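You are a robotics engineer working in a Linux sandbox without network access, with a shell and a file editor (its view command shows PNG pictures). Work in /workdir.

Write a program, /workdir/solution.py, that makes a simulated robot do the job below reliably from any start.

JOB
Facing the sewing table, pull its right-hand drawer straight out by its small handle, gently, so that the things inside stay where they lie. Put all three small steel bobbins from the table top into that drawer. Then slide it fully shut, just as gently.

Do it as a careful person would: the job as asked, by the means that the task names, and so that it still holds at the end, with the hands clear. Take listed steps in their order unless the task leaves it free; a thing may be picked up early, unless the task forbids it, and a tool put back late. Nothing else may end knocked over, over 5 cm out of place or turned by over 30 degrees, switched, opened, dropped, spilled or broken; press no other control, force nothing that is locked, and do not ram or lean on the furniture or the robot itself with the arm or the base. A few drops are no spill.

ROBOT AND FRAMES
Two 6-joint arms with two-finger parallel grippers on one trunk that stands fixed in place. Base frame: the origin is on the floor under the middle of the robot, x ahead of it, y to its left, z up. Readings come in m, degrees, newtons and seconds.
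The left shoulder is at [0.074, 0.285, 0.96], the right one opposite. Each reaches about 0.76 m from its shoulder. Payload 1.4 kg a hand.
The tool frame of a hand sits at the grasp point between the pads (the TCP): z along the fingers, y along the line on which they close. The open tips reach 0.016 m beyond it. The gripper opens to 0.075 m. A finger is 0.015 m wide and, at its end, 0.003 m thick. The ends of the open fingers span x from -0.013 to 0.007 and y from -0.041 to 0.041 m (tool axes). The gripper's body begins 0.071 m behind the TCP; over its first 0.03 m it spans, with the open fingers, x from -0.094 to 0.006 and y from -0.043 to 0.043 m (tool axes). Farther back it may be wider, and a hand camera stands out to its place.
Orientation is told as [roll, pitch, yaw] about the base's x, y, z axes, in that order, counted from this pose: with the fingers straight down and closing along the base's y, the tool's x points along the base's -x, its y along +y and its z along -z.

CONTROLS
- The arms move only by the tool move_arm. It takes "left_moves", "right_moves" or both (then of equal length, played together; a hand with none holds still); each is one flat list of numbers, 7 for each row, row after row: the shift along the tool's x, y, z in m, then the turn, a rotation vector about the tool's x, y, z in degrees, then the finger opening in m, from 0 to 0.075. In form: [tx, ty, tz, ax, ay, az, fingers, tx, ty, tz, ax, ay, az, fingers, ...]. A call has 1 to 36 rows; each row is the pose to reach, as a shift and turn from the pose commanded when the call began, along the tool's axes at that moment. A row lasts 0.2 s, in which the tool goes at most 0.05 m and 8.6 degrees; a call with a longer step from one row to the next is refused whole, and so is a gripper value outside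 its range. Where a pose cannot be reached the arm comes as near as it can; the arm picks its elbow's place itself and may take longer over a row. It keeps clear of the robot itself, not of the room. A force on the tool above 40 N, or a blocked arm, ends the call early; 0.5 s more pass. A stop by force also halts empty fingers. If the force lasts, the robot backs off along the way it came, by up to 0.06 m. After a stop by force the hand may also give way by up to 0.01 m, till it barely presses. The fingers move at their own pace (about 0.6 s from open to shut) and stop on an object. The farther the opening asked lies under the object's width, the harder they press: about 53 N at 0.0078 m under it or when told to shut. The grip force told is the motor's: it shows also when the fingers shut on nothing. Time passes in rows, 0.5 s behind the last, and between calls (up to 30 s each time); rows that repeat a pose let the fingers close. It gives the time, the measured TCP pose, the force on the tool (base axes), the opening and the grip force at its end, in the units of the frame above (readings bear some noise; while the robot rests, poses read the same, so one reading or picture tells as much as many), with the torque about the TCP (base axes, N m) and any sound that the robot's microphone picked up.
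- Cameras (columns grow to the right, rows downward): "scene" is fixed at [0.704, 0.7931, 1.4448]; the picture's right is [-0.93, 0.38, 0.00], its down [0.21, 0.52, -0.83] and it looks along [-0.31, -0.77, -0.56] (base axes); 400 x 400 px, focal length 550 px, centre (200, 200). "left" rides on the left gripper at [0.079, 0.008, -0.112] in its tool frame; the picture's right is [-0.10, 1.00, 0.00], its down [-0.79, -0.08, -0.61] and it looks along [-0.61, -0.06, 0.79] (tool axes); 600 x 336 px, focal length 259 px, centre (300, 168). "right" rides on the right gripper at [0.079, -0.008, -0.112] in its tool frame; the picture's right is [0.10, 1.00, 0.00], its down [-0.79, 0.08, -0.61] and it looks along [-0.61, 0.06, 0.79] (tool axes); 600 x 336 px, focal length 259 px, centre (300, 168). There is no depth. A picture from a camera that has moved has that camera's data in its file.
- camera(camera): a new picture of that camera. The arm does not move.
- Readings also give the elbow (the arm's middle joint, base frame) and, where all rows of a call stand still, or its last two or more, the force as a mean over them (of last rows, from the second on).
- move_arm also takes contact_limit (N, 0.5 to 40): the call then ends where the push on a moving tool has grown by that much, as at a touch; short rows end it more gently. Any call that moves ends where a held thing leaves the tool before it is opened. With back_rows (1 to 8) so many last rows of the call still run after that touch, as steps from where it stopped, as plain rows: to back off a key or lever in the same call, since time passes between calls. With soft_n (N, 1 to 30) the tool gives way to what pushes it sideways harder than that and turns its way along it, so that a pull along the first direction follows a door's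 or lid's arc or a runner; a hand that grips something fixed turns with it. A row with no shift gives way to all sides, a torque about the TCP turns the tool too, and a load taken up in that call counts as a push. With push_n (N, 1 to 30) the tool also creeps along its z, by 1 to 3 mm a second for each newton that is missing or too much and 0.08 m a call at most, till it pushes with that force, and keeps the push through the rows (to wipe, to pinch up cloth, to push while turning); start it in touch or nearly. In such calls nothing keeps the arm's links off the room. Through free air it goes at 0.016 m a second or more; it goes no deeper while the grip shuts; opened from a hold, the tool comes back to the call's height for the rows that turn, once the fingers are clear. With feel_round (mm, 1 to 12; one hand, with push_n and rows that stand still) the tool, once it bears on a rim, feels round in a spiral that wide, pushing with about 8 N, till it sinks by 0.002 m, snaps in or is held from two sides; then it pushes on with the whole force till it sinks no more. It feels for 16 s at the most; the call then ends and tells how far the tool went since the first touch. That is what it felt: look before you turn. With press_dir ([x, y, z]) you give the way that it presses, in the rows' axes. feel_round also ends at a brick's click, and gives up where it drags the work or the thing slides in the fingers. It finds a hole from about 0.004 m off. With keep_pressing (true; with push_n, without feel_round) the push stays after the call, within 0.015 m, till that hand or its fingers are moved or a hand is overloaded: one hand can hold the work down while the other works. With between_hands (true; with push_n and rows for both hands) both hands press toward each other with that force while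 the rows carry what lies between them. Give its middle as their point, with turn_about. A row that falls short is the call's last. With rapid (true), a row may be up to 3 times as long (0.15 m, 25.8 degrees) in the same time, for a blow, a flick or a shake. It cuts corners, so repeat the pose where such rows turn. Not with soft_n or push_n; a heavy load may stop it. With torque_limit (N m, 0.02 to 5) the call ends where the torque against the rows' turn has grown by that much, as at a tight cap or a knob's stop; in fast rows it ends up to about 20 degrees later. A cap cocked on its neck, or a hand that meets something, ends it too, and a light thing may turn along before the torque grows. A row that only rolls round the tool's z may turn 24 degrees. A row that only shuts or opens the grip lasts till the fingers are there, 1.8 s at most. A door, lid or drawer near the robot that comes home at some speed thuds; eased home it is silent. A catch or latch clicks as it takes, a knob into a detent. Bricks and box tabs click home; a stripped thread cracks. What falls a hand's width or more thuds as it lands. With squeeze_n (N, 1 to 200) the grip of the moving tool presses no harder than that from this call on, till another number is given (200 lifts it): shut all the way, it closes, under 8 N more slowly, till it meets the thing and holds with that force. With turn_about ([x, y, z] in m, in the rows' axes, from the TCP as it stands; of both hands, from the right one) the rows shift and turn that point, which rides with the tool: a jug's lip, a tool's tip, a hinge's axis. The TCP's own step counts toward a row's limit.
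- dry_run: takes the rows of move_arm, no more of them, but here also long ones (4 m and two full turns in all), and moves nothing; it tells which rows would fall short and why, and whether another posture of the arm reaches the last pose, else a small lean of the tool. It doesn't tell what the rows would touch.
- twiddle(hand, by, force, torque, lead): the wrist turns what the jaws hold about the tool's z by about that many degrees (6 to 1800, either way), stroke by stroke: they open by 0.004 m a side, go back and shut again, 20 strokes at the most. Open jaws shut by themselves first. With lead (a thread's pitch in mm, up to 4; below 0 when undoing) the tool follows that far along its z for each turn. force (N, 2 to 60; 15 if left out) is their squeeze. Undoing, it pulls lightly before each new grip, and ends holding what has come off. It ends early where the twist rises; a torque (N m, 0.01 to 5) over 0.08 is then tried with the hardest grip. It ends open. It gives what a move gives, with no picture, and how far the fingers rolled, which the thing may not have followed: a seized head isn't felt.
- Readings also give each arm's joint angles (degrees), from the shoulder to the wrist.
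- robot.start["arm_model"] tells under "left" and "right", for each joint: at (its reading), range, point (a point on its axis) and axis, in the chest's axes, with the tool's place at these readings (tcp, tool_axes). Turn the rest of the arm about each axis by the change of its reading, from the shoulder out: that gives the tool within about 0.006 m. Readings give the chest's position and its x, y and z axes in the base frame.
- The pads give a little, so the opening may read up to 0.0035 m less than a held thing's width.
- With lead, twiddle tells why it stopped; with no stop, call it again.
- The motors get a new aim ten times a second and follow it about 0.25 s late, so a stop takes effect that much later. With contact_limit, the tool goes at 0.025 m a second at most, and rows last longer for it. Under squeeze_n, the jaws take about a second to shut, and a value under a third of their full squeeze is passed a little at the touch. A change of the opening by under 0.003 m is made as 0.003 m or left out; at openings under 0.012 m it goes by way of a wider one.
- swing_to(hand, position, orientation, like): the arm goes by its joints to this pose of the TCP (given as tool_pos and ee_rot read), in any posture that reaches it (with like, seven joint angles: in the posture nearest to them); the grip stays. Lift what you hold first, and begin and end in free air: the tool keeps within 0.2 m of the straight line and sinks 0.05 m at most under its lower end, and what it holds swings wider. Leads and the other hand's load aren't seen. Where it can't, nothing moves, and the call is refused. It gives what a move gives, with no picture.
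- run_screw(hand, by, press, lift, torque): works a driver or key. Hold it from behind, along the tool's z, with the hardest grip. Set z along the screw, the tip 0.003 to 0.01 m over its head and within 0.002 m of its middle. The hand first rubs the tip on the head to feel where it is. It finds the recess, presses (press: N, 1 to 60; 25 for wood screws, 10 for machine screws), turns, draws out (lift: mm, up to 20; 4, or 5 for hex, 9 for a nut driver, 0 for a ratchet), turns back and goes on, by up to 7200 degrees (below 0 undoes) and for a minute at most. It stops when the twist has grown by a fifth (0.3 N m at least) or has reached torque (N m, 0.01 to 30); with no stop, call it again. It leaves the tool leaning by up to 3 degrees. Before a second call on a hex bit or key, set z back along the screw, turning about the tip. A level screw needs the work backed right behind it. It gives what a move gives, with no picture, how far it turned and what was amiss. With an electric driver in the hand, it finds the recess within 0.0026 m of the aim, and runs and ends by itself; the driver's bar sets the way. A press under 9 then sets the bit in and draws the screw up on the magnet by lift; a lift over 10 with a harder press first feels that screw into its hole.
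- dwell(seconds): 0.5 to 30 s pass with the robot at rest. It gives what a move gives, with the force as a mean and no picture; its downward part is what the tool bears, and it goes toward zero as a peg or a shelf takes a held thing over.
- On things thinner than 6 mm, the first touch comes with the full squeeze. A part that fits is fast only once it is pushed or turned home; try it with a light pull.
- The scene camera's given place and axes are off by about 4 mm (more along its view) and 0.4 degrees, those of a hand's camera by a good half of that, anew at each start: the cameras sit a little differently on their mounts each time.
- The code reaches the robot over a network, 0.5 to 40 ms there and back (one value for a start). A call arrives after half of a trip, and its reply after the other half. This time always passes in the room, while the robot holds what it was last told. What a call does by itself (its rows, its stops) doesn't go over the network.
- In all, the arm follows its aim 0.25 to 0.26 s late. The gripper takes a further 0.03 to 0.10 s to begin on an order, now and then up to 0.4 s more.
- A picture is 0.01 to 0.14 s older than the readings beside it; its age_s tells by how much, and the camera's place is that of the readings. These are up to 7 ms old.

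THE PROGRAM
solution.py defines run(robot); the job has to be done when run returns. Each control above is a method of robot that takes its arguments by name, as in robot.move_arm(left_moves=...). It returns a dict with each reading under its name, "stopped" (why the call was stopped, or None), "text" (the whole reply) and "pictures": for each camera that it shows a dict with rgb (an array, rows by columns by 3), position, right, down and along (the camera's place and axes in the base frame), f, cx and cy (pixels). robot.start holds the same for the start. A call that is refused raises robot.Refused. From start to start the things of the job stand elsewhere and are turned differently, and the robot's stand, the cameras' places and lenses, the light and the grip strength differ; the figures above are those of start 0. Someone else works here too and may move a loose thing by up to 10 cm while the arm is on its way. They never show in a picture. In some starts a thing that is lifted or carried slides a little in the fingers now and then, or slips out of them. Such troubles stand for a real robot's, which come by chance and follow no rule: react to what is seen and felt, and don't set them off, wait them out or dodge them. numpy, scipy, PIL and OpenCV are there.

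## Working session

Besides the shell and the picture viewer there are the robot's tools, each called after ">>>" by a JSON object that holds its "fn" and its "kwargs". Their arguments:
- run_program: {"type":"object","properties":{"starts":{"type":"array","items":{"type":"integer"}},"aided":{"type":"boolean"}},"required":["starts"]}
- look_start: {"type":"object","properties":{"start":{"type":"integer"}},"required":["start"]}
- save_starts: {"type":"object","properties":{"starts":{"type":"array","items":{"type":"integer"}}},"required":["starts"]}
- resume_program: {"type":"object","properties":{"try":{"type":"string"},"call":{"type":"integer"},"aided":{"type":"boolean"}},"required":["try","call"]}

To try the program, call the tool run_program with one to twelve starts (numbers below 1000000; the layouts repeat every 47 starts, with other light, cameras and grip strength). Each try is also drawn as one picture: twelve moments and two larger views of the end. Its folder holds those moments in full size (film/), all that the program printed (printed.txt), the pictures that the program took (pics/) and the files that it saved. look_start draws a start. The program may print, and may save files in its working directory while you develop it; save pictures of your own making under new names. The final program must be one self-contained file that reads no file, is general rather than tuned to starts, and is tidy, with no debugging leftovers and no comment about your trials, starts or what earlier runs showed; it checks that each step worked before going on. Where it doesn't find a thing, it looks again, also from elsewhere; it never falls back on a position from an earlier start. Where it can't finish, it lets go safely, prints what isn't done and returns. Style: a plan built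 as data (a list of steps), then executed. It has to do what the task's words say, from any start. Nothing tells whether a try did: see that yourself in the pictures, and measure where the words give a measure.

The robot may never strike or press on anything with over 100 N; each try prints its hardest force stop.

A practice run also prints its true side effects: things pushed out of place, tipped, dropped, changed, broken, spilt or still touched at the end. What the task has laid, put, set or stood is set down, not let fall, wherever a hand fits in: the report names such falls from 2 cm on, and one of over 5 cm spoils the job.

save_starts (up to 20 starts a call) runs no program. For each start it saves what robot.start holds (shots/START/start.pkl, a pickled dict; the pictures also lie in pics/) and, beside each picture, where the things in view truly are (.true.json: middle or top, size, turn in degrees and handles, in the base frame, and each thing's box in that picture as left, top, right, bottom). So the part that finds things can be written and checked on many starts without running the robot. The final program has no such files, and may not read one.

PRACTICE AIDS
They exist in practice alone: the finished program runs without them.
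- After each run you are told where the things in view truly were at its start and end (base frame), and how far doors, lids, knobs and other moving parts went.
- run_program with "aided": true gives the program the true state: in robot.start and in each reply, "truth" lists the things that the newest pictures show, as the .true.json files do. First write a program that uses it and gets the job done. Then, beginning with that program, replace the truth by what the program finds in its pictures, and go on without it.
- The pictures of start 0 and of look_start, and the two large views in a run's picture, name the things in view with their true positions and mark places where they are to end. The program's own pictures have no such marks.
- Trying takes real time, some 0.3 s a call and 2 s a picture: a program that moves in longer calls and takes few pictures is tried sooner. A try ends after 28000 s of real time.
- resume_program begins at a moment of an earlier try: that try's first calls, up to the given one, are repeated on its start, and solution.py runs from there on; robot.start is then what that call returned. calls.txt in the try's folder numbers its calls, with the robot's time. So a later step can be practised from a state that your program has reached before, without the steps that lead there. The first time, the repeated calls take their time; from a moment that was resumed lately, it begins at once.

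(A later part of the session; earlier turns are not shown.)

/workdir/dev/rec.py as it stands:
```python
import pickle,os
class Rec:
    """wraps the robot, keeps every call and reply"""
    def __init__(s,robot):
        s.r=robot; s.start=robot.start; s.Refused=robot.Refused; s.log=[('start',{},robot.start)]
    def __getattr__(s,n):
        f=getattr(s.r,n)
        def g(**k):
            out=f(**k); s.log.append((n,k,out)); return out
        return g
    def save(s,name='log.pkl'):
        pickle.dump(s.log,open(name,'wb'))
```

```bash
cd /workdir && ls && ls dev && wc -l dev/p*.py dev/dbg.py && cat dev/p1.py
```

```text
dev
pics
runs
shots
solution.py
start0
__pycache__
a.jpg
b.png
ba.py
ba2.py
ba_2.pkl
ba_3.pkl
ba_8.pkl
camerr.py
chroma.py
crop.py
dbg.py
det.pkl
edges.py
fing.py
fing2.py
fit1.py
fit2.py
fit3.py
geo.json
hands.jpg
kin.py
layouts.pkl
lib.py
loader.py
med_left.png
med_right.png
mkdata.py
mont.py
mosaic.py
p1.py
p2.py
p3.py
p4.py
p5.py
pics.py
places.pkl
rec.py
scene0.jpg
scene1.jpg
scene2.jpg
scene3.jpg
sheet.py
sheet2.py
summ.py
t_det.py
t_est.py
t_feat.py
t_handle.py
t_hold.py
t_k.py
t_lag.py
t_over.py
t_plan.py
t_push.py
t_scene.py
t_tint.py
zoom.py
  351 dev/p1.py
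  187 dev/p2.py
  205 dev/p3.py
  125 dev/p4.py
  354 dev/p5.py
   13 dev/pics.py
   40 dev/dbg.py
 1275 total
"""Open the sewing table's right-hand drawer, put the three bobbins in, and shut it.

The table is found by its edges.  Every hand picture then refines one estimate that holds the
table's place, the drawer's opening, the bobbins' places and the errors of the arms and cameras.

Things are placed in the table's frame: its origin is on the floor under the middle of the shut
drawer's handle, u runs into the table, v to the left of someone facing it, z up.
"""
import copy
import re
from collections import namedtuple

import cv2
import numpy as np
from scipy import ndimage
from scipy.spatial.transform import Rotation

# ---------------------------------------------------------------- sizes of the things (m)

TOP_Z = 0.75
HANDLE = np.array([0.0, 0.0, 0.67])
TOP = np.array([[0.014, -0.335, 0.72], [0.594, 0.865, TOP_Z]])
FRONT = np.array([[0.034, -0.262, 0.622], [0.052, 0.262, 0.717]])
LEFT_FRONT = FRONT + [0, 0.53, 0]
LEG = np.array([[0.034, -0.315, 0.45], [0.084, -0.265, 0.72]])
FRAME = np.array([[0.055, -0.305, 0.63], [0.574, 0.835, 0.72]])
MACHINE = np.array([[0.25, -0.08, TOP_Z], [0.6, 0.865, 1.11]])
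WHEEL = np.array([[0.31, -0.1, 0.93], [0.415, -0.08, 1.03]])
BENCH = np.array([[0.0, -1.7, 0.72], [0.6, -0.415, 0.85]])
INSIDE = np.array([[0.064, -0.2385, 0.636], [0.46, 0.2385, 0.706]])
WALL = 0.012
PULL = 0.25
STRONGEST, RUNNER = 32, 0.001
TRUNK = np.array([[[-0.15, -0.4, 0.8], [0.16, 0.4, 0.86]], [[-0.085, -0.085, 0], [0.085, 0.085, 0.8]]])
BOBBIN_RADIUS, BOBBIN_HEIGHT = 0.011, 0.014

U, V, Z = np.eye(3)
WIDE, HANDLE_OPENING, BOBBIN_OPENING = 0.075, 0.036, 0.042


class Setback(Exception):
    """An attempt at a step did not work."""


# ---------------------------------------------------------------- geometry

def unit(v):
    return v / np.maximum(np.linalg.norm(v, axis=-1, keepdims=True), 1e-12)


def spin(axis, angle):
    """Rotation matrices about the coordinate axis 0, 1 or 2."""
    c, s = np.cos(angle), np.sin(angle)
    m = np.zeros(np.shape(angle) + (3, 3))
    a, b = (axis + 1) % 3, (axis + 2) % 3
    m[..., axis, axis] = 1
    m[..., a, a], m[..., a, b], m[..., b, a], m[..., b, b] = c, -s, s, c
    return m


FINGERS_DOWN = np.diag([-1.0, 1.0, -1.0])


def aim(heading, dip, roll=0.0):
    """Tool axes for fingers that point to a heading and dip below the level (degrees)."""
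    heading, dip, roll = (np.radians(np.asarray(a, float)) for a in (heading, dip, roll))
    return spin(2, heading) @ spin(1, dip - np.pi / 2) @ FINGERS_DOWN @ spin(2, roll)


def grid(*axes):
    return [a.ravel() for a in np.meshgrid(*axes, indexing="ij")]


def box_distance(points, box):
    """Signed distance of points from an upright box."""
    d = np.abs(points - box.mean(0)) - (box[1] - box[0]) / 2
    return np.linalg.norm(np.maximum(d, 0), axis=-1) + np.minimum(d.max(-1), 0)


def in_sight(points, eye, boxes):
    """Which points no box hides from the eye."""
    ray = points - eye
    ray = np.where(np.abs(ray) < 1e-9, 1e-9, ray)
    free = np.ones(len(points), bool)
    for low, high in boxes:
        a, b = (low + 3e-4 - eye) / ray, (high - 3e-4 - eye) / ray
        enter, leave = np.minimum(a, b).max(1), np.maximum(a, b).min(1)
        free &= ~((enter < leave) & (leave > 0) & (enter < 1))
    return free


def along_line(a, b, step):
    """Points on a segment, with its direction at each."""
    a, b = np.asarray(a, float), np.asarray(b, float)
    count = max(2, int(np.linalg.norm(b - a) / step))
    share = (np.arange(count)[:, None] + 0.5) / count
    return np.hstack([a + share * (b - a), np.tile(unit(b - a), (count, 1))])


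def box_edges(box, step):
    lines = []
    for axis in range(3):
        for i, j in ((0, 0), (0, 1), (1, 0), (1, 1)):
            a = box[0].copy()
            a[(axis + 1) % 3], a[(axis + 2) % 3] = box[i, (axis + 1) % 3], box[j, (axis + 2) % 3]
            b = a.copy()
            b[axis] = box[1, axis]
            lines.append(along_line(a, b, step))
    return np.vstack(lines)


# ---------------------------------------------------------------- the arms

class Chain:
    """Kinematics of one arm.  Angles are in radians, from the posture with the upper arm upright
    and the fingers down; all functions take whole arrays of postures or poses."""

    UPPER, FOREARM, WRIST = 0.264, np.array([0.245, 0.0, 0.06]), 0.074
    HAND = np.array([0.044, 0.0, 0.1663])
    JOINTS = [0, 1, 3, 4, 5, 6]
    ZERO = np.array([0, 0, 90, 90, 90, 0])
    KINK = np.arctan2(FOREARM[2], FOREARM[0])

    def __init__(self, start, side):
        model, chest = start["arm_model"][side], np.array(start["chest position"])
        self.base = chest + [*model["point"][0][:2], model["point"][1][2]]
        self.sign = np.array([-1, 1, 1, 1, 1, 1] if side == "left" else [1, 1, 1, 1, -1, -1])
        self.limits = np.sort([self.angles(r) for r in np.transpose(model["range"])], axis=0)

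    def angles(self, reading):
        return np.radians(self.sign * (np.asarray(reading)[self.JOINTS] - self.ZERO))

    def links(self, q):
        """Elbow, forearm end, wrist centre, wrist axes, TCP and tool axes."""
        q = np.moveaxis(q, -1, 0)
        axes = spin(2, q[0])
        shoulder = self.base + 0.02 * axes[..., 0]
        axes = axes @ spin(1, q[1])
        elbow = shoulder + self.UPPER * axes[..., 2]
        axes = axes @ spin(1, q[2])
        end = elbow + axes @ self.FOREARM
        axes = axes @ spin(1, q[3])
        wrist = end - self.WRIST * axes[..., 2]
        tool = axes @ spin(0, q[4]) @ spin(2, q[5]) @ FINGERS_DOWN
        return elbow, end, wrist, axes, wrist + tool @ self.HAND, tool

    def pose(self, q):
        return self.links(q)[-2:]

    def solve(self, position, tool):
        """Angles for a pose, and how much reach is left over (m)."""
        wrist = position - tool @ self.HAND - self.base
        turn = np.arctan2(wrist[..., 1], wrist[..., 0])
        m = spin(2, -turn) @ tool @ FINGERS_DOWN
        pitch = np.arctan2(m[..., 0, 2], m[..., 2, 2])
        out = np.hypot(wrist[..., 0], wrist[..., 1]) - 0.02 + self.WRIST * np.sin(pitch)
        up = wrist[..., 2] + self.WRIST * np.cos(pitch)
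        a, b, span = self.UPPER, np.linalg.norm(self.FOREARM), np.hypot(out, up)
        bend = np.arccos(np.clip((span ** 2 - a * a - b * b) / (2 * a * b), -1, 1))
        lean = np.arctan2(out, up) - np.arctan2(b * np.sin(bend), a + b * np.cos(bend))
        elbow = bend - np.pi / 2 + self.KINK
        q = [turn, lean, elbow, pitch - lean - elbow,
             -np.arcsin(np.clip(m[..., 1, 2], -1, 1)), np.arctan2(m[..., 1, 0], m[..., 1, 1])]
        return np.stack(np.broadcast_arrays(*q), -1), a + b - span

    def room(self, q):
        """Degrees left to the nearest joint stop."""
        return np.degrees(np.minimum(q - self.limits[0], self.limits[1] - q).min(-1))


# The outline of a finger: z, the x of its slanted edge and its thickness (tool frame).
FINGER = np.array([[0.0135, -0.006, 0.003], [0.008, -0.011, 0.004], [-0.012, -0.027, 0.008],
                   [-0.034, -0.040, 0.017], [-0.050, -0.052, 0.023], [-0.071, -0.094, 0.024]])
FINGER_BACK = 0.007


def finger_outline(opening):
    """Points on the fingers' outline as the hand camera sees it, with the outline's direction."""
    lines = []
    for side in (-1, 1):
        outer = [(FINGER_BACK, side * (opening / 2 + thick), z) for z, _, thick in FINGER[1:5]]
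        inner = [(x, side * opening / 2, z) for z, x, _ in FINGER[1:4]]
        for line in (outer, inner):
            lines += [along_line(a, b, 0.003) for a, b in zip(line, line[1:])]
    return np.vstack(lines)


# ---------------------------------------------------------------- pictures

class Picture:
    """A picture with its edge maps.  A hand's picture also keeps the arm's readings."""

    TURNS = 12

    def __init__(self, data, side=None, angles=None, opening=None):
        self.side, self.angles, self.opening = side, angles, opening
        self.rgb = np.asarray(data["rgb"], np.float32)
        self.size = np.array(self.rgb.shape[1::-1])
        self.focal, self.centre = data["f"], np.array([data["cx"], data["cy"]]) - 0.5
        self.eye = np.array(data["position"], float)
        self.axes = Rotation.from_matrix(np.transpose([data["right"], data["down"], data["along"]])).as_matrix()
        self.tint = -np.diff(np.log(cv2.GaussianBlur(self.rgb, (0, 0), 0.6) + 4), axis=2)
        smooth = cv2.GaussianBlur(np.log(self.rgb + 20), (0, 0), 0.8)
        self.gx, self.gy = (cv2.Sobel(smooth, cv2.CV_32F, *order) / 8 for order in ((1, 0), (0, 1)))
        self.hidden = np.zeros(self.rgb.shape[:2], bool)
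        self.maps = {}

    def project(self, points, eye, axes):
        d = (points - eye) @ axes
        return self.centre + self.focal * d[..., :2] / np.maximum(d[..., 2:], 1e-3)

    def cells(self, pixels):
        """Row and column of pixels, and whether the room is in view there."""
        inside = ((pixels > 2) & (pixels < self.size - 3)).all(-1)
        at = np.clip(pixels + 0.5, 0, self.size - 1).astype(int)
        return at[..., 1], at[..., 0], inside & ~self.hidden[at[..., 1], at[..., 0]]

    @staticmethod
    def sample(image, pixels):
        x, y = np.moveaxis(pixels.astype(np.float32), -1, 0)
        return cv2.remap(image, x, y, cv2.INTER_LINEAR, borderMode=cv2.BORDER_REPLICATE)

    def edge_score(self, pixels, normals, blur):
        """How much more like an edge across the normal each pixel is than its surroundings."""
        if blur not in self.maps:
            layers = []
            for turn in np.arange(self.TURNS) * np.pi / self.TURNS:
                c, s = np.float32(np.cos(turn)), np.float32(np.sin(turn))
                across = np.linalg.norm(c * self.gx + s * self.gy, axis=2)
                along = np.linalg.norm(c * self.gy - s * self.gx, axis=2)
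                edge = np.clip((across - 1.5 * along - 0.01) / 0.05, 0, 1)
                edge = cv2.GaussianBlur(edge, (0, 0), blur) - cv2.GaussianBlur(edge, (0, 0), 8 + blur)
                layers.append(edge * (1 + blur) / 2)
            self.maps[blur] = np.array(layers)
        turn = np.round(np.arctan2(normals[..., 1], normals[..., 0]) / np.pi * self.TURNS).astype(int)
        row, column, seen = self.cells(pixels)
        return self.maps[blur][turn % self.TURNS, row, column] * seen

    def nearest_edge(self, pixels, normals, reach):
        """Offset along the normal to the best edge within reach, and that edge's strength."""
        steps = np.arange(-reach, reach + 0.1, 0.5)
        line = pixels[:, None] + steps[:, None] * normals[:, None]
        strength = np.linalg.norm(self.sample(self.gx, line) * normals[:, None, :1]
                                  + self.sample(self.gy, line) * normals[:, None, 1:], axis=2)
        best = (strength * np.exp(-0.5 * (steps / reach) ** 2)).argmax(1).clip(1, len(steps) - 2)
        a, b, c = (strength[np.arange(len(best)), best + k] for k in (-1, 0, 1))
        shift = np.clip(0.5 * (a - c) / np.minimum(a - 2 * b + c, -1e-9), -1, 1)
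        return steps[best] + 0.5 * shift, b * (b >= np.maximum(a, c) - 0.003)


def normals_of(pixels, ahead):
    tangent = unit(ahead - pixels)
    return np.stack([-tangent[..., 1], tangent[..., 0]], -1)


def table_edges(eye, opened, step):
    """The table's edges that an eye can see: point, direction, whether it moves with the drawer,
    and on which side the table lies where the edge is part of its outline (else 0)."""
    front = FRONT - opened * U
    fixed = np.vstack([box_edges(box, step) for box in (TOP, LEFT_FRONT, LEG)])
    fixed = fixed[(fixed[:, 1] < 0.6) & (fixed[:, 2] > LEG[0, 2])]
    edges = np.vstack([fixed, box_edges(front, step)])
    moves = np.arange(len(edges)) >= len(fixed)
    body = np.array([front[0] + [0.018, 0.015, 0.008], [FRAME[0, 0], 0.247, 0.70]])
    wood = [TOP, LEFT_FRONT, LEG, FRAME, front, body]
    seen = in_sight(edges[:, :3], eye, wood + [MACHINE, BENCH])
    edges, moves = edges[seen], moves[seen]
    ray = unit(edges[:, :3] - eye)
    aside = 0.012 * unit(np.cross(ray, edges[:, 3:]))
    side = sum(way * ~in_sight(eye + 3 * (ray + way * aside), eye, wood) for way in (-1, 1))
    return np.column_stack([edges, side]), moves


def bobbin_rims(toward_eye):
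    """Points, with directions, on a bobbin's upper rim, its hole and the near part of its lower rim."""
    near = np.arctan2(toward_eye[1], toward_eye[0])
    rims = []
    for radius, z, angles in ((BOBBIN_RADIUS, 1, np.arange(0, 360, 12)), (0.0033, 1, np.arange(0, 360, 36)),
                              (BOBBIN_RADIUS, -1, np.arange(-72, 73, 12))):
        axes = spin(2, near + np.radians(angles))
        rims.append(np.hstack([radius * axes[..., 0] + z * BOBBIN_HEIGHT / 2 * Z, axes[..., 1]]))
    return np.vstack(rims)


class Overview:
    """A picture laid out on the level of the tops of bobbins that lie on a box, a millimetre to the cell."""

    def __init__(self, picture, eye, axes, area, screens):
        self.picture, self.eye, self.axes, self.screens = picture, eye, axes, screens
        u, v = np.meshgrid(*(np.arange(low - 0.03, high + 0.03, 0.001) for low, high in area.T[:2]), indexing="ij")
        self.points = np.dstack([u, v, np.full(u.shape, area[1, 2] + BOBBIN_HEIGHT)])
        self.within = box_distance(self.points[..., :2], area[:, :2]) < 0
        behind = eye + (self.points - eye) * (eye[2] - area[1, 2]) / (eye[2] - self.points[..., 2:])
        self.backed = box_distance(behind[..., :2], area[:, :2]) < -0.003
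        self.seen = self.shows(self.points.reshape(-1, 3)).reshape(u.shape)
        pixels = picture.project(self.points, eye, axes)
        self.tint, self.light = picture.sample(picture.tint, pixels), np.log(picture.sample(picture.rgb, pixels).mean(2) + 5)

    def shows(self, points):
        pixels = self.picture.project(points, self.eye, self.axes)
        return self.picture.cells(pixels)[2] & in_sight(points, self.eye, self.screens)

    @staticmethod
    def around(values, counted, inner, outer):
        """The mean of the counted values in a ring round each cell, and the share counted."""
        radius = np.hypot(*np.mgrid[-outer:outer + 1, -outer:outer + 1])
        ring = ((radius >= inner) & (radius <= outer)).astype(np.float32)
        total, share = (cv2.filter2D(np.float32(a), -1, ring / ring.sum(), borderType=cv2.BORDER_CONSTANT)
                        for a in (values * counted, counted))
        return total / np.maximum(share, 0.01), share

    def bobbins(self, least):
        """Centres of the bobbin-sized discs of steel grey; a dark hole in the middle adds to the score."""
        steel = np.clip((0.42 - np.abs(self.tint - 0.22).max(2)) / 0.15, 0, 1)
        disc, whole = self.around(steel, self.seen, 0, 9)
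        ring, share = self.around(steel, self.seen & self.backed, 20, 26)
        hole = self.around(self.light, self.seen, 5, 8)[0] - self.around(self.light, self.seen, 0, 2)[0]
        score = disc * (0.75 + 0.25 * self.around(self.backed, self.seen, 0, 12)[0] + 0.6 * np.tanh(hole / 0.5)) - 1.5 * ring
        score = cv2.GaussianBlur(score * ((whole > 0.8) & (share > 0.15) & self.within), (0, 0), 1)
        peaks = (score > least) & (score == ndimage.maximum_filter(score, 31))
        self.sc = score[peaks]
        return list(self.points[peaks] - BOBBIN_HEIGHT / 2 * Z)

    def revise(self, known, least):
        """The bobbins in this picture, and those known ones whose place it does not show."""
        found, faint = self.bobbins(least), self.bobbins(0.7)
        unclaimed, kept = list(found), []

        def nearest(centre, others):
            return min(((np.hypot(*(centre - other)[:2]), k) for k, other in enumerate(others)), default=(np.inf, 0))

        for centre in sorted(known, key=lambda centre: nearest(centre, found)):
            if nearest(centre, unclaimed)[0] < 0.03:
                del unclaimed[nearest(centre, unclaimed)[1]]
            elif nearest(centre, found + kept)[0] < 0.02:
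                continue
            elif nearest(centre, faint)[0] < 0.012:
                kept.append(faint[nearest(centre, faint)[1]])
            elif not self.shows(centre + 0.016 * np.array([U, V, -U, -V, Z / 2])).all():
                kept.append(centre)
        return found + kept

    def cushion(self):
        """Centre of the red pin cushion, if all of it is in view."""
        red = (self.tint[..., 0] > 1.0) & (self.tint[..., 1] < 0.5)
        disc, whole = self.around(red, self.seen, 0, 38)
        best = np.unravel_index(cv2.GaussianBlur(disc * whole, (0, 0), 4).argmax(), disc.shape)
        if disc[best] < 0.55 or whole[best] < 0.95:
            return None
        ray = self.points[best] - self.eye
        return self.eye + ray * (TOP_Z + 0.024 - self.eye[2]) / ray[2]
```

```bash
cd /workdir && cat dev/p2.py dev/p3.py
```

```text
# ---------------------------------------------------------------- the estimate

class Estimate:
    """An extended Kalman filter over the table's place, the drawer's opening, one bobbin's place
    and, for each arm, its steady joint errors, its joints' play and its camera's mounting."""

    BIAS = np.radians([1.5, 1.5, 2.2, 2.5, 2.2, 2.8])
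    PLAY = np.radians([0.25, 0.25, 0.25, 0.35, 0.35, 0.45])
    MOUNT = [0.002, 0.002, 0.003, 0.004, 0.004, 0.004]

    def __init__(self, start, chains):
        self.chains, self.mounts, self.last = chains, {}, {}
        spread = {"table": [1, 1, 1], "drawer": [0.002], "bobbin": [1, 1]}
        for side in chains:
            spread.update({(side, "bias"): self.BIAS, (side, "play"): self.PLAY, (side, "mount"): self.MOUNT})
        ends = np.cumsum([len(s) for s in spread.values()])
        self.at = {name: np.arange(end - len(s), end) for (name, s), end in zip(spread.items(), ends)}
        self.mean = np.zeros(ends[-1])
        self.cov = np.diag(np.concatenate(list(spread.values())) ** 2)
        self.random = np.random.default_rng(0)
        for side, chain in chains.items():
            q = self.last[side] = chain.angles(start[side + "_joint angles"])
            tcp, tool = np.array(start[side + "_tool_pos"]), chain.pose(q)[1]
            picture = Picture(start["pictures"][side])
            self.mounts[side] = (picture.eye - tcp) @ tool, tool.T @ picture.axes
            # The joint errors turn the hand far more than they shift its tips.
            shift = np.zeros((3, len(self.mean)))
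            shift[:, self.at[side, "bias"]] = (chain.pose(q + 1e-4 * np.eye(6))[0] - chain.pose(q)[0]).T / 1e-4
            self.cov = np.linalg.inv(np.linalg.inv(self.cov) + shift.T @ shift / 0.007 ** 2)

    def __getitem__(self, name):
        return self.mean[self.at[name]]

    def reset(self, name, value, spread):
        at = self.at[name]
        self.mean[at], self.cov[at], self.cov[:, at] = value, 0, 0
        self.cov[at, at] = np.square(spread)

    def shift(self, name, change, spread):
        at = self.at[name]
        self.mean[at] += change
        self.cov[at, at] += np.square(spread)

    def arm_moved(self, side, q):
        """The play in the joints is forgotten as they turn."""
        keep = 0.9 * np.exp(-np.linalg.norm(q - self.last[side]) / 0.4)
        at, self.last[side] = self.at[side, "play"], q
        self.mean[at] *= keep
        self.cov[at] *= keep
        self.cov[:, at] *= keep
        self.cov[at, at] += (1 - keep ** 2) * self.PLAY ** 2

    def joint_error(self, side, x=None):
        x = self.mean if x is None else x
        return x[self.at[side, "bias"]] + x[self.at[side, "play"]]

    def table(self, x=None):
        """The table frame's origin and axes in the base frame."""
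        place = (self.mean if x is None else x)[self.at["table"]]
        return place * [1, 1, 0], spin(2, place[2])

    def tool(self, side, q, x=None):
        """The true TCP and tool axes in the table frame at these motor angles."""
        origin, axes = self.table(x)
        tcp, tool = self.chains[side].pose(q + self.joint_error(side, x))
        return (tcp - origin) @ axes, axes.T @ tool

    def mount(self, side, x=None):
        """The camera's place and axes in the tool frame."""
        error = (self.mean if x is None else x)[self.at[side, "mount"]]
        place, axes = self.mounts[side]
        return place + error[:3], Rotation.from_rotvec(error[3:]).as_matrix() @ axes

    def camera(self, picture, x=None):
        tcp, tool = self.tool(picture.side, picture.angles, x)
        place, axes = self.mount(picture.side, x)
        return tcp + tool @ place, tool @ axes

    def slopes(self, predict, x):
        """Pixels for the state x, and how they change with it."""
        pixels = predict(x)
        return pixels, np.stack([(predict(x + step) - pixels) / 1e-6 for step in 1e-6 * np.eye(len(x))], -1)

    def fit_edges(self, picture, predict, edges, noise):
        """Lays a model's edges on the picture.  predict(x, points) gives the pixels of the edge
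        points.  Returns the new mean and covariance and, for each point, whether it lies on an edge."""
        points, ahead = edges[:, :3], edges[:, :3] + 0.002 * edges[:, 3:6]
        pixels, slopes = self.slopes(lambda x: predict(x, points), self.mean)
        normals = normals_of(pixels, predict(self.mean, ahead))

        root = np.linalg.cholesky(self.cov + 1e-14 * np.eye(len(self.mean)))
        moves = slopes @ root
        _, size, ways = np.linalg.svd(np.einsum("nk,nkj->nj", normals, moves), full_matrices=False)
        size, ways = size[:7] / np.sqrt(len(points)), ways[:7]
        moves = moves @ ways.T
        crowd = np.zeros((1, len(size)))
        for blur, step in ((4, np.inf), (4, 6), (3, 4), (2, 2.5), (2, 1.5), (1, 1), (1, 0.5)):
            count = 2500 if step > 3 else 800
            parents = crowd[self.random.integers(len(crowd), size=count)]
            steps = self.random.normal(size=parents.shape) * np.minimum(1.2 if step > 6 else 0.6, step / size)
            crowd = np.vstack([crowd, parents + steps])
            tried = pixels + np.einsum("nkj,cj->cnk", moves, crowd)
            score = picture.edge_score(tried, normals, blur).mean(1) - 0.003 * (crowd ** 2).sum(1)
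            crowd = crowd[np.argsort(-score)[:max(8, int(12 * min(step, 5)))]]
        x = self.mean + root @ ways.T @ crowd[0]

        for reach in (4, 3, 2.5, 2):
            pixels, slopes = self.slopes(lambda x: predict(x, points), x)
            offset, strength = picture.nearest_edge(pixels, normals, reach)
            weight = picture.cells(pixels)[2] * np.clip(strength / 0.04 - 0.3, 0, 1) / noise ** 2
            rows = np.einsum("nk,nkj->nj", normals, slopes) @ root
            prior, change = np.linalg.solve(root, x - self.mean), np.zeros(len(x))
            for _ in range(5):
                trust = weight / (1 + ((offset - rows @ change) / (0.35 * reach)) ** 2)
                information = rows.T @ (rows * trust[:, None]) + np.eye(len(x))
                change = np.linalg.solve(information, rows.T @ (trust * offset) - prior)
            x = x + root @ change
        found = (np.abs(offset - rows @ change) < 1.0) & (strength > 0.02) & (weight > 0)
        return x, root @ np.linalg.solve(information, root.T), found

    def hide_hand(self, picture):
        """Marks the part of a picture that the hand itself covers."""
        mask = np.zeros(picture.hidden.shape, np.uint8)
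        half = picture.opening / 2
        parts = [[(x, y, z) for x in (-0.06, 0.016) for y in (-0.06, 0.06) for z in (-0.068, -0.1)]]
        for side in (-1, 1):
            for pair in zip(FINGER, FINGER[1:]):
                parts.append([(x, side * y, z) for z, edge, thick in pair
                              for x, y in ((edge, half), (FINGER_BACK, half), (FINGER_BACK, half + thick))])
        for part in parts:
            pixels = picture.project(np.array(part), *self.mount(picture.side))
            cv2.fillConvexPoly(mask, cv2.convexHull(np.round(pixels).astype(np.int32)), 1)
        picture.hidden = cv2.dilate(mask, np.ones((9, 9), np.uint8)) > 0

    def see_fingers(self, picture):
        """Learns from the fingers' outline how the camera sits on the hand."""
        def predict(x, points):
            return picture.project(points, *self.mount(picture.side, x))

        bare = copy.copy(picture)
        bare.hidden = np.zeros_like(picture.hidden)
        mean, cov, found = self.fit_edges(bare, predict, finger_outline(picture.opening), 2.5)
        if found.mean() > 0.6:
            self.mean, self.cov = mean, cov
        return found.mean()

    def see_table(self, picture):
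        """Learns from the table's edges.  Returns the number of edge points found and missed."""
        self.arm_moved(picture.side, picture.angles)
        self.hide_hand(picture)
        eye, axes = self.camera(picture)
        opened = self["drawer"][0]
        edges, moves = table_edges(eye, opened, 0.004)
        pixels = picture.project(edges[:, :3], eye, axes)
        length = np.linalg.norm(picture.project(edges[:, :3] + 0.004 * edges[:, 3:6], eye, axes) - pixels, axis=1)
        keep = picture.cells(pixels)[2] & ((edges[:, :3] - eye) @ axes[:, 2] > 0.03)
        keep &= np.diff(np.cumsum(length * keep) // 5, prepend=0) > 0
        if keep.sum() < 25:
            return 0, 0

        def predict(x, points):
            slid = (x[self.at["drawer"]] - opened) * moves[keep, None] * U
            return picture.project(points - slid, *self.camera(picture, x))

        mean, cov, found = self.fit_edges(picture, predict, edges[keep], 2.0)
        found = found[edges[keep, 6] != 0]
        if found.sum() > max(10, 0.45 * len(found)):
            self.mean, self.cov = mean, cov
        return int(found.sum()), int((~found).sum())

    def bobbin(self, x=None):
        return np.append((self.mean if x is None else x)[self.at["bobbin"]], TOP_Z + BOBBIN_HEIGHT / 2)

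    def see_bobbin(self, picture, expected):
        """Learns from a bobbin on the table near this place.  Returns the share of its rims that was found."""
        def predict(x, points):
            return picture.project(self.bobbin(x) + points, *self.camera(picture, x))

        if np.linalg.norm(expected - self.bobbin()) > 1e-4 + 0.004:
            self.reset("bobbin", expected[:2], [0.003, 0.003])
        self.shift("bobbin", 0, [0.001, 0.001])
        mean, cov, found = self.fit_edges(picture, predict, bobbin_rims(self.camera(picture)[0] - expected), 1.5)
        if found.mean() > 0.25:
            self.mean, self.cov = mean, cov
        return found.mean()


# ---------------------------------------------------------------- clearance

def hand_balls(opening):
    """Balls (x, y, z, radius in the tool frame) that cover the fingers and the rest of a hand."""
    fingers = []
    for z in (0.0135, 0.008, 0.0, -0.01, -0.022, -0.035, -0.048, -0.06):
        edge, thick = (np.interp(-z, -FINGER[:, 0], FINGER[:, k]) for k in (1, 2))
        for side in (-1, 1):
            middle, radius = side * (opening + thick) / 2, thick / 2
            fingers += [(x, middle, z, radius) for x in np.linspace(edge + radius, FINGER_BACK - radius, 3)]
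    body = [(x, y, -0.084, 0.013) for x, y in zip(*grid([-0.081, -0.056, -0.031, -0.006], [-0.047, -0.024, 0, 0.024, 0.047]))]
    body += [(-0.044, 0, z, 0.034) for z in (-0.11, -0.14)]
    body += [(x, 0, -0.121, 0.012) for x in (0.0, 0.025, 0.05)]
    body += [(0.086, y, -0.121, 0.016) for y in (-0.008, 0.008)]
    return np.array(fingers), np.array(body)


def furniture(opened):
    """Boxes that the arms keep clear of, with the drawer pulled out so far."""
    (near, right, floor), (far, left, rim) = INSIDE
    drawer = [[FRONT[0], [near, *FRONT[1, 1:]]], [[near, right, FRONT[0, 2]], [far, left, floor]],
              [[near, right - WALL, floor], [far, right, rim]], [[near, left, floor], [far, left + WALL, rim]]]
    return [TOP, FRAME, LEG, LEFT_FRONT, MACHINE, WHEEL, BENCH + [0 * Z, 0.03 * Z], *(np.array(drawer) - opened * U)]


def bobbin_box(centre):
    half = np.array([0.014, 0.014, BOBBIN_HEIGHT / 2])
    return np.array([centre - half, centre + half])


def handle_boxes(opened):
    bar = np.array([[-0.005, -0.055, -0.005], [0.005, 0.055, 0.005]])
    post = np.array([[0, -0.005, -0.005], [0.034, 0.005, 0.005]])
    return [box + HANDLE - opened * U for box in (bar, post + 0.05 * V, post - 0.05 * V)]


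# ---------------------------------------------------------------- moving

class Arm:
    """Moves one arm by true poses in the table's frame."""

    LAG = np.radians([0.2, 0.7, 0.55, 0.4, 0.35, 0.3])
    STIFFNESS = np.array([80, 80, 80, 12, 10, 12])

    def __init__(self, robot, side, estimate):
        self.robot, self.side, self.estimate, self.chain = robot, side, estimate, estimate.chains[side]
        self.reply, self.opening = robot.start, WIDE
        self.command = self.home = self.angles

    def read(self, name):
        return self.reply[f"{self.side}_{name}"]

    @property
    def angles(self):
        return self.chain.angles(self.read("joint angles"))

    def at_rest(self):
        return np.abs(self.angles - self.home).max() < 0.1

    def pose(self, q=None):
        return self.estimate.tool(self.side, self.angles if q is None else q)

    def solve(self, position, tool):
        """Motor angles for true poses, and whether the arm reaches them."""
        origin, axes = self.estimate.table()
        q, spare = self.chain.solve(origin + position @ axes.T, axes @ tool)
        q = q - self.estimate.joint_error(self.side)
        bend = np.degrees(q[..., 2] + np.pi / 2 - self.chain.KINK)
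        return q, (spare > 0.0005) & (bend > 8) & (self.chain.room(q) > 3)

    def gaps(self, q, opening, boxes, fingers_avoid=None):
        """How far the fingers, and how far the rest of the arm, stay from the boxes and the trunk."""
        origin, axes = self.estimate.table()
        elbow, end, wrist, _, tcp, tool = self.chain.links(q + self.estimate.joint_error(self.side))
        fingers, hand = hand_balls(opening)
        tips, rest = (tcp[..., None, :] + balls[:, :3] @ np.swapaxes(tool, -1, -2) for balls in (fingers, hand))
        rest = np.concatenate([rest, np.stack([wrist, end, (end + elbow) / 2, elbow], -2)], -2)
        radii = np.append(hand[:, 3], [0.055, 0.05, 0.045, 0.05])

        def gap(centres, radii, boxes):
            return np.min([box_distance(centres, box) - radii for box in boxes], (0, -1))

        return (gap((tips - origin) @ axes, fingers[:, 3], fingers_avoid or boxes),
                np.minimum(gap((rest - origin) @ axes, radii, boxes), gap(rest, radii, TRUNK)))

    def play(self, commands, opening=None):
        """Sends motor angles, one set a row."""
        self.opening = self.opening if opening is None else min(opening, WIDE)
        for first in range(0, len(commands), 36):
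            part = np.array(commands[first:first + 36])
            (tcp, tool), (places, tools) = self.chain.pose(self.command), self.chain.pose(part)
            turns = Rotation.from_matrix(tool.T @ tools).as_rotvec(degrees=True)
            rows = np.column_stack([(places - tcp) @ tool, turns, np.full(len(part), self.opening)])
            self.reply = self.robot.move_arm(**{self.side + "_moves": rows.ravel().tolist()})
            short = re.search(r"as far as the arm can: row (\d+)", self.reply["text"])
            if self.reply["stopped"]:
                self.command = self.angles
                raise Setback(f"the {self.side} arm was stopped ({self.reply['stopped']})")
            if short:
                self.command = [self.command, *part][int(short[1]) - 1]
                raise Setback(f"the {self.side} arm does not reach a pose")
            self.command = part[-1]

    def leads(self, path):
        """What the commands along a path must lead by to make up for the joints' friction."""
        lead, leads = self.command - self.angles, []
        for step in np.diff([self.angles, *path], axis=0):
            lead = np.clip(lead + 8 * step, -self.LAG, self.LAG)
            leads.append(lead)
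        return np.array(leads)

    def pace(self, path, speed):
        """Rows along a dense path of motor angles, starting and ending softly (speed in m/s)."""
        places, tools = self.chain.pose(path)
        turns = Rotation.from_matrix(np.swapaxes(tools[:-1], 1, 2) @ tools[1:]).magnitude()
        steps = np.maximum(np.linalg.norm(np.diff(places, axis=0), axis=1), 0.33 * turns)
        way = np.concatenate([[0], np.cumsum(steps + 1e-9)])
        count = int(np.ceil(way[-1] / (0.2 * speed))) + 3
        rate = np.minimum(np.minimum(np.arange(count) + 1, count - np.arange(count)), 4)
        done = way[-1] * np.cumsum(rate) / rate.sum()
        return np.transpose([np.interp(done, way, joint) for joint in path.T])

    def follow(self, path, speed, opening=None):
        """Follows a path through free air, where the command cannot be far from the joints."""
        self.command = self.angles + np.clip(self.command - self.angles, -2.5 * self.LAG, 2.5 * self.LAG)
        rows = self.pace(path, speed)
        self.play(rows + self.leads(rows), opening)

    def line(self, position, tool=None):
        """Motor angles along the straight line to a true pose."""
        start, axes = self.pose()
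        share = np.linspace(0, 1, 30)[:, None]
        turn = Rotation.from_matrix(axes.T @ (axes if tool is None else tool)).as_rotvec()
        return self.solve(start + share * (position - start), axes @ Rotation.from_rotvec(share * turn).as_matrix())[0]

    def slide(self, position, tool=None, speed=0.08, opening=None):
        self.follow(self.line(position, tool), speed, opening)

    def settle(self, position, tool, tolerance=0.002):
        """Slides to a true pose, and once more if friction leaves the hand beside it."""
        for speed in (0.05, 0.02):
            if np.linalg.norm(self.pose()[0] - position) > tolerance:
                self.slide(position, tool, speed)

    def travel(self, goal, boxes, opening=None, speed=0.18, margin=0.03):
        """Goes to these motor angles by the shortest way that keeps clear of the boxes."""
        widest = max(self.read("grip_width"), opening or 0)

        def detours(q):
            place, tool = self.pose(q)
            shifts = [0.05 * Z, 0.12 * Z, -0.06 * tool[:, 2], 0.1 * Z - 0.08 * tool[:, 2], 0.2 * Z - 0.1 * tool[:, 2]]
            vias, reached = self.solve(place + shifts, tool)
            return [[]] + [[via] for via in vias[reached]]

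        ways = [[self.angles, *first, *middle, *last, goal] for middle in ([], [self.home])
                for first in detours(self.angles) for last in detours(goal)]
        ways.sort(key=lambda way: np.linalg.norm(np.diff(way, axis=0), axis=1).sum() + 0.02 * len(way))
        best, top = None, -0.015
        for way in ways:
            path = np.vstack([np.linspace(a, b, 20) for a, b in zip(way, way[1:])])
            gaps = np.minimum(*self.gaps(path, widest, boxes))
            places = self.chain.pose(path)[0]
            from_ends = np.linalg.norm(places - places[[0, -1], None], axis=-1)
            wanted = np.minimum(margin, (gaps[[0, -1], None] + 0.2 * from_ends).min(0) - 0.002)
            if (gaps - wanted).min() > top:
                best, top = path, (gaps - wanted).min()
            if top >= 0:
                break
        if best is None:
            raise Setback(f"the {self.side} arm has no clear way")
        self.follow(best, speed, opening)

    def give(self, q, direction, guide):
        """How far the joints give to a newton along a direction, and how far the TCP does.
        The stiffer a guide (m/N) holds the TCP to its line, the more it spares the soft wrist."""
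        q = np.asarray(q)[..., None, :]
        levers = (self.pose(q + 1e-5 * np.eye(6))[0] - self.pose(q)[0]) / 1e-5
        turns = levers / self.STIFFNESS[:, None]
        force = np.linalg.inv(np.swapaxes(levers, -1, -2) @ turns + guide * np.eye(3)) @ direction
        turns = (turns @ force[..., None])[..., 0] / (force @ direction)[..., None]
        return turns, (turns * (levers @ direction)).sum(-1)

    def bear(self, shift, tool, force, speed, guide=1.0):
        """Moves the hand by a shift, with these tool axes, while it bears on something with a force."""
        place = self.pose()[0]
        rows = self.pace(self.solve(place + np.linspace(0, 1, 30)[:, None] * shift, tool)[0], speed)
        places = self.pose(rows)[0]
        friction = np.clip(10 * (self.solve(places + 0.002 * unit(shift), tool)[0] - rows), -self.LAG, self.LAG)
        commands = rows + friction
        if force.any():
            commands += np.linalg.norm(force) * self.give(rows, unit(force), guide)[0]
        fade = np.clip(1 - np.arange(1, len(rows) + 1) / 4, 0, 1)[:, None]
        self.play(commands + fade * (self.command - commands[0]))

    def relax(self):
        """Takes the load off the hand."""
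        self.play(self.pace(np.linspace(self.command, self.angles, 10), 0.06))

    def grip(self, opening):
        self.play([self.command] * 2, opening)

    def photograph(self):
        picture = self.robot.camera(camera=self.side)["pictures"][self.side]
        return Picture(picture, self.side, self.angles, self.read("grip_width"))
```

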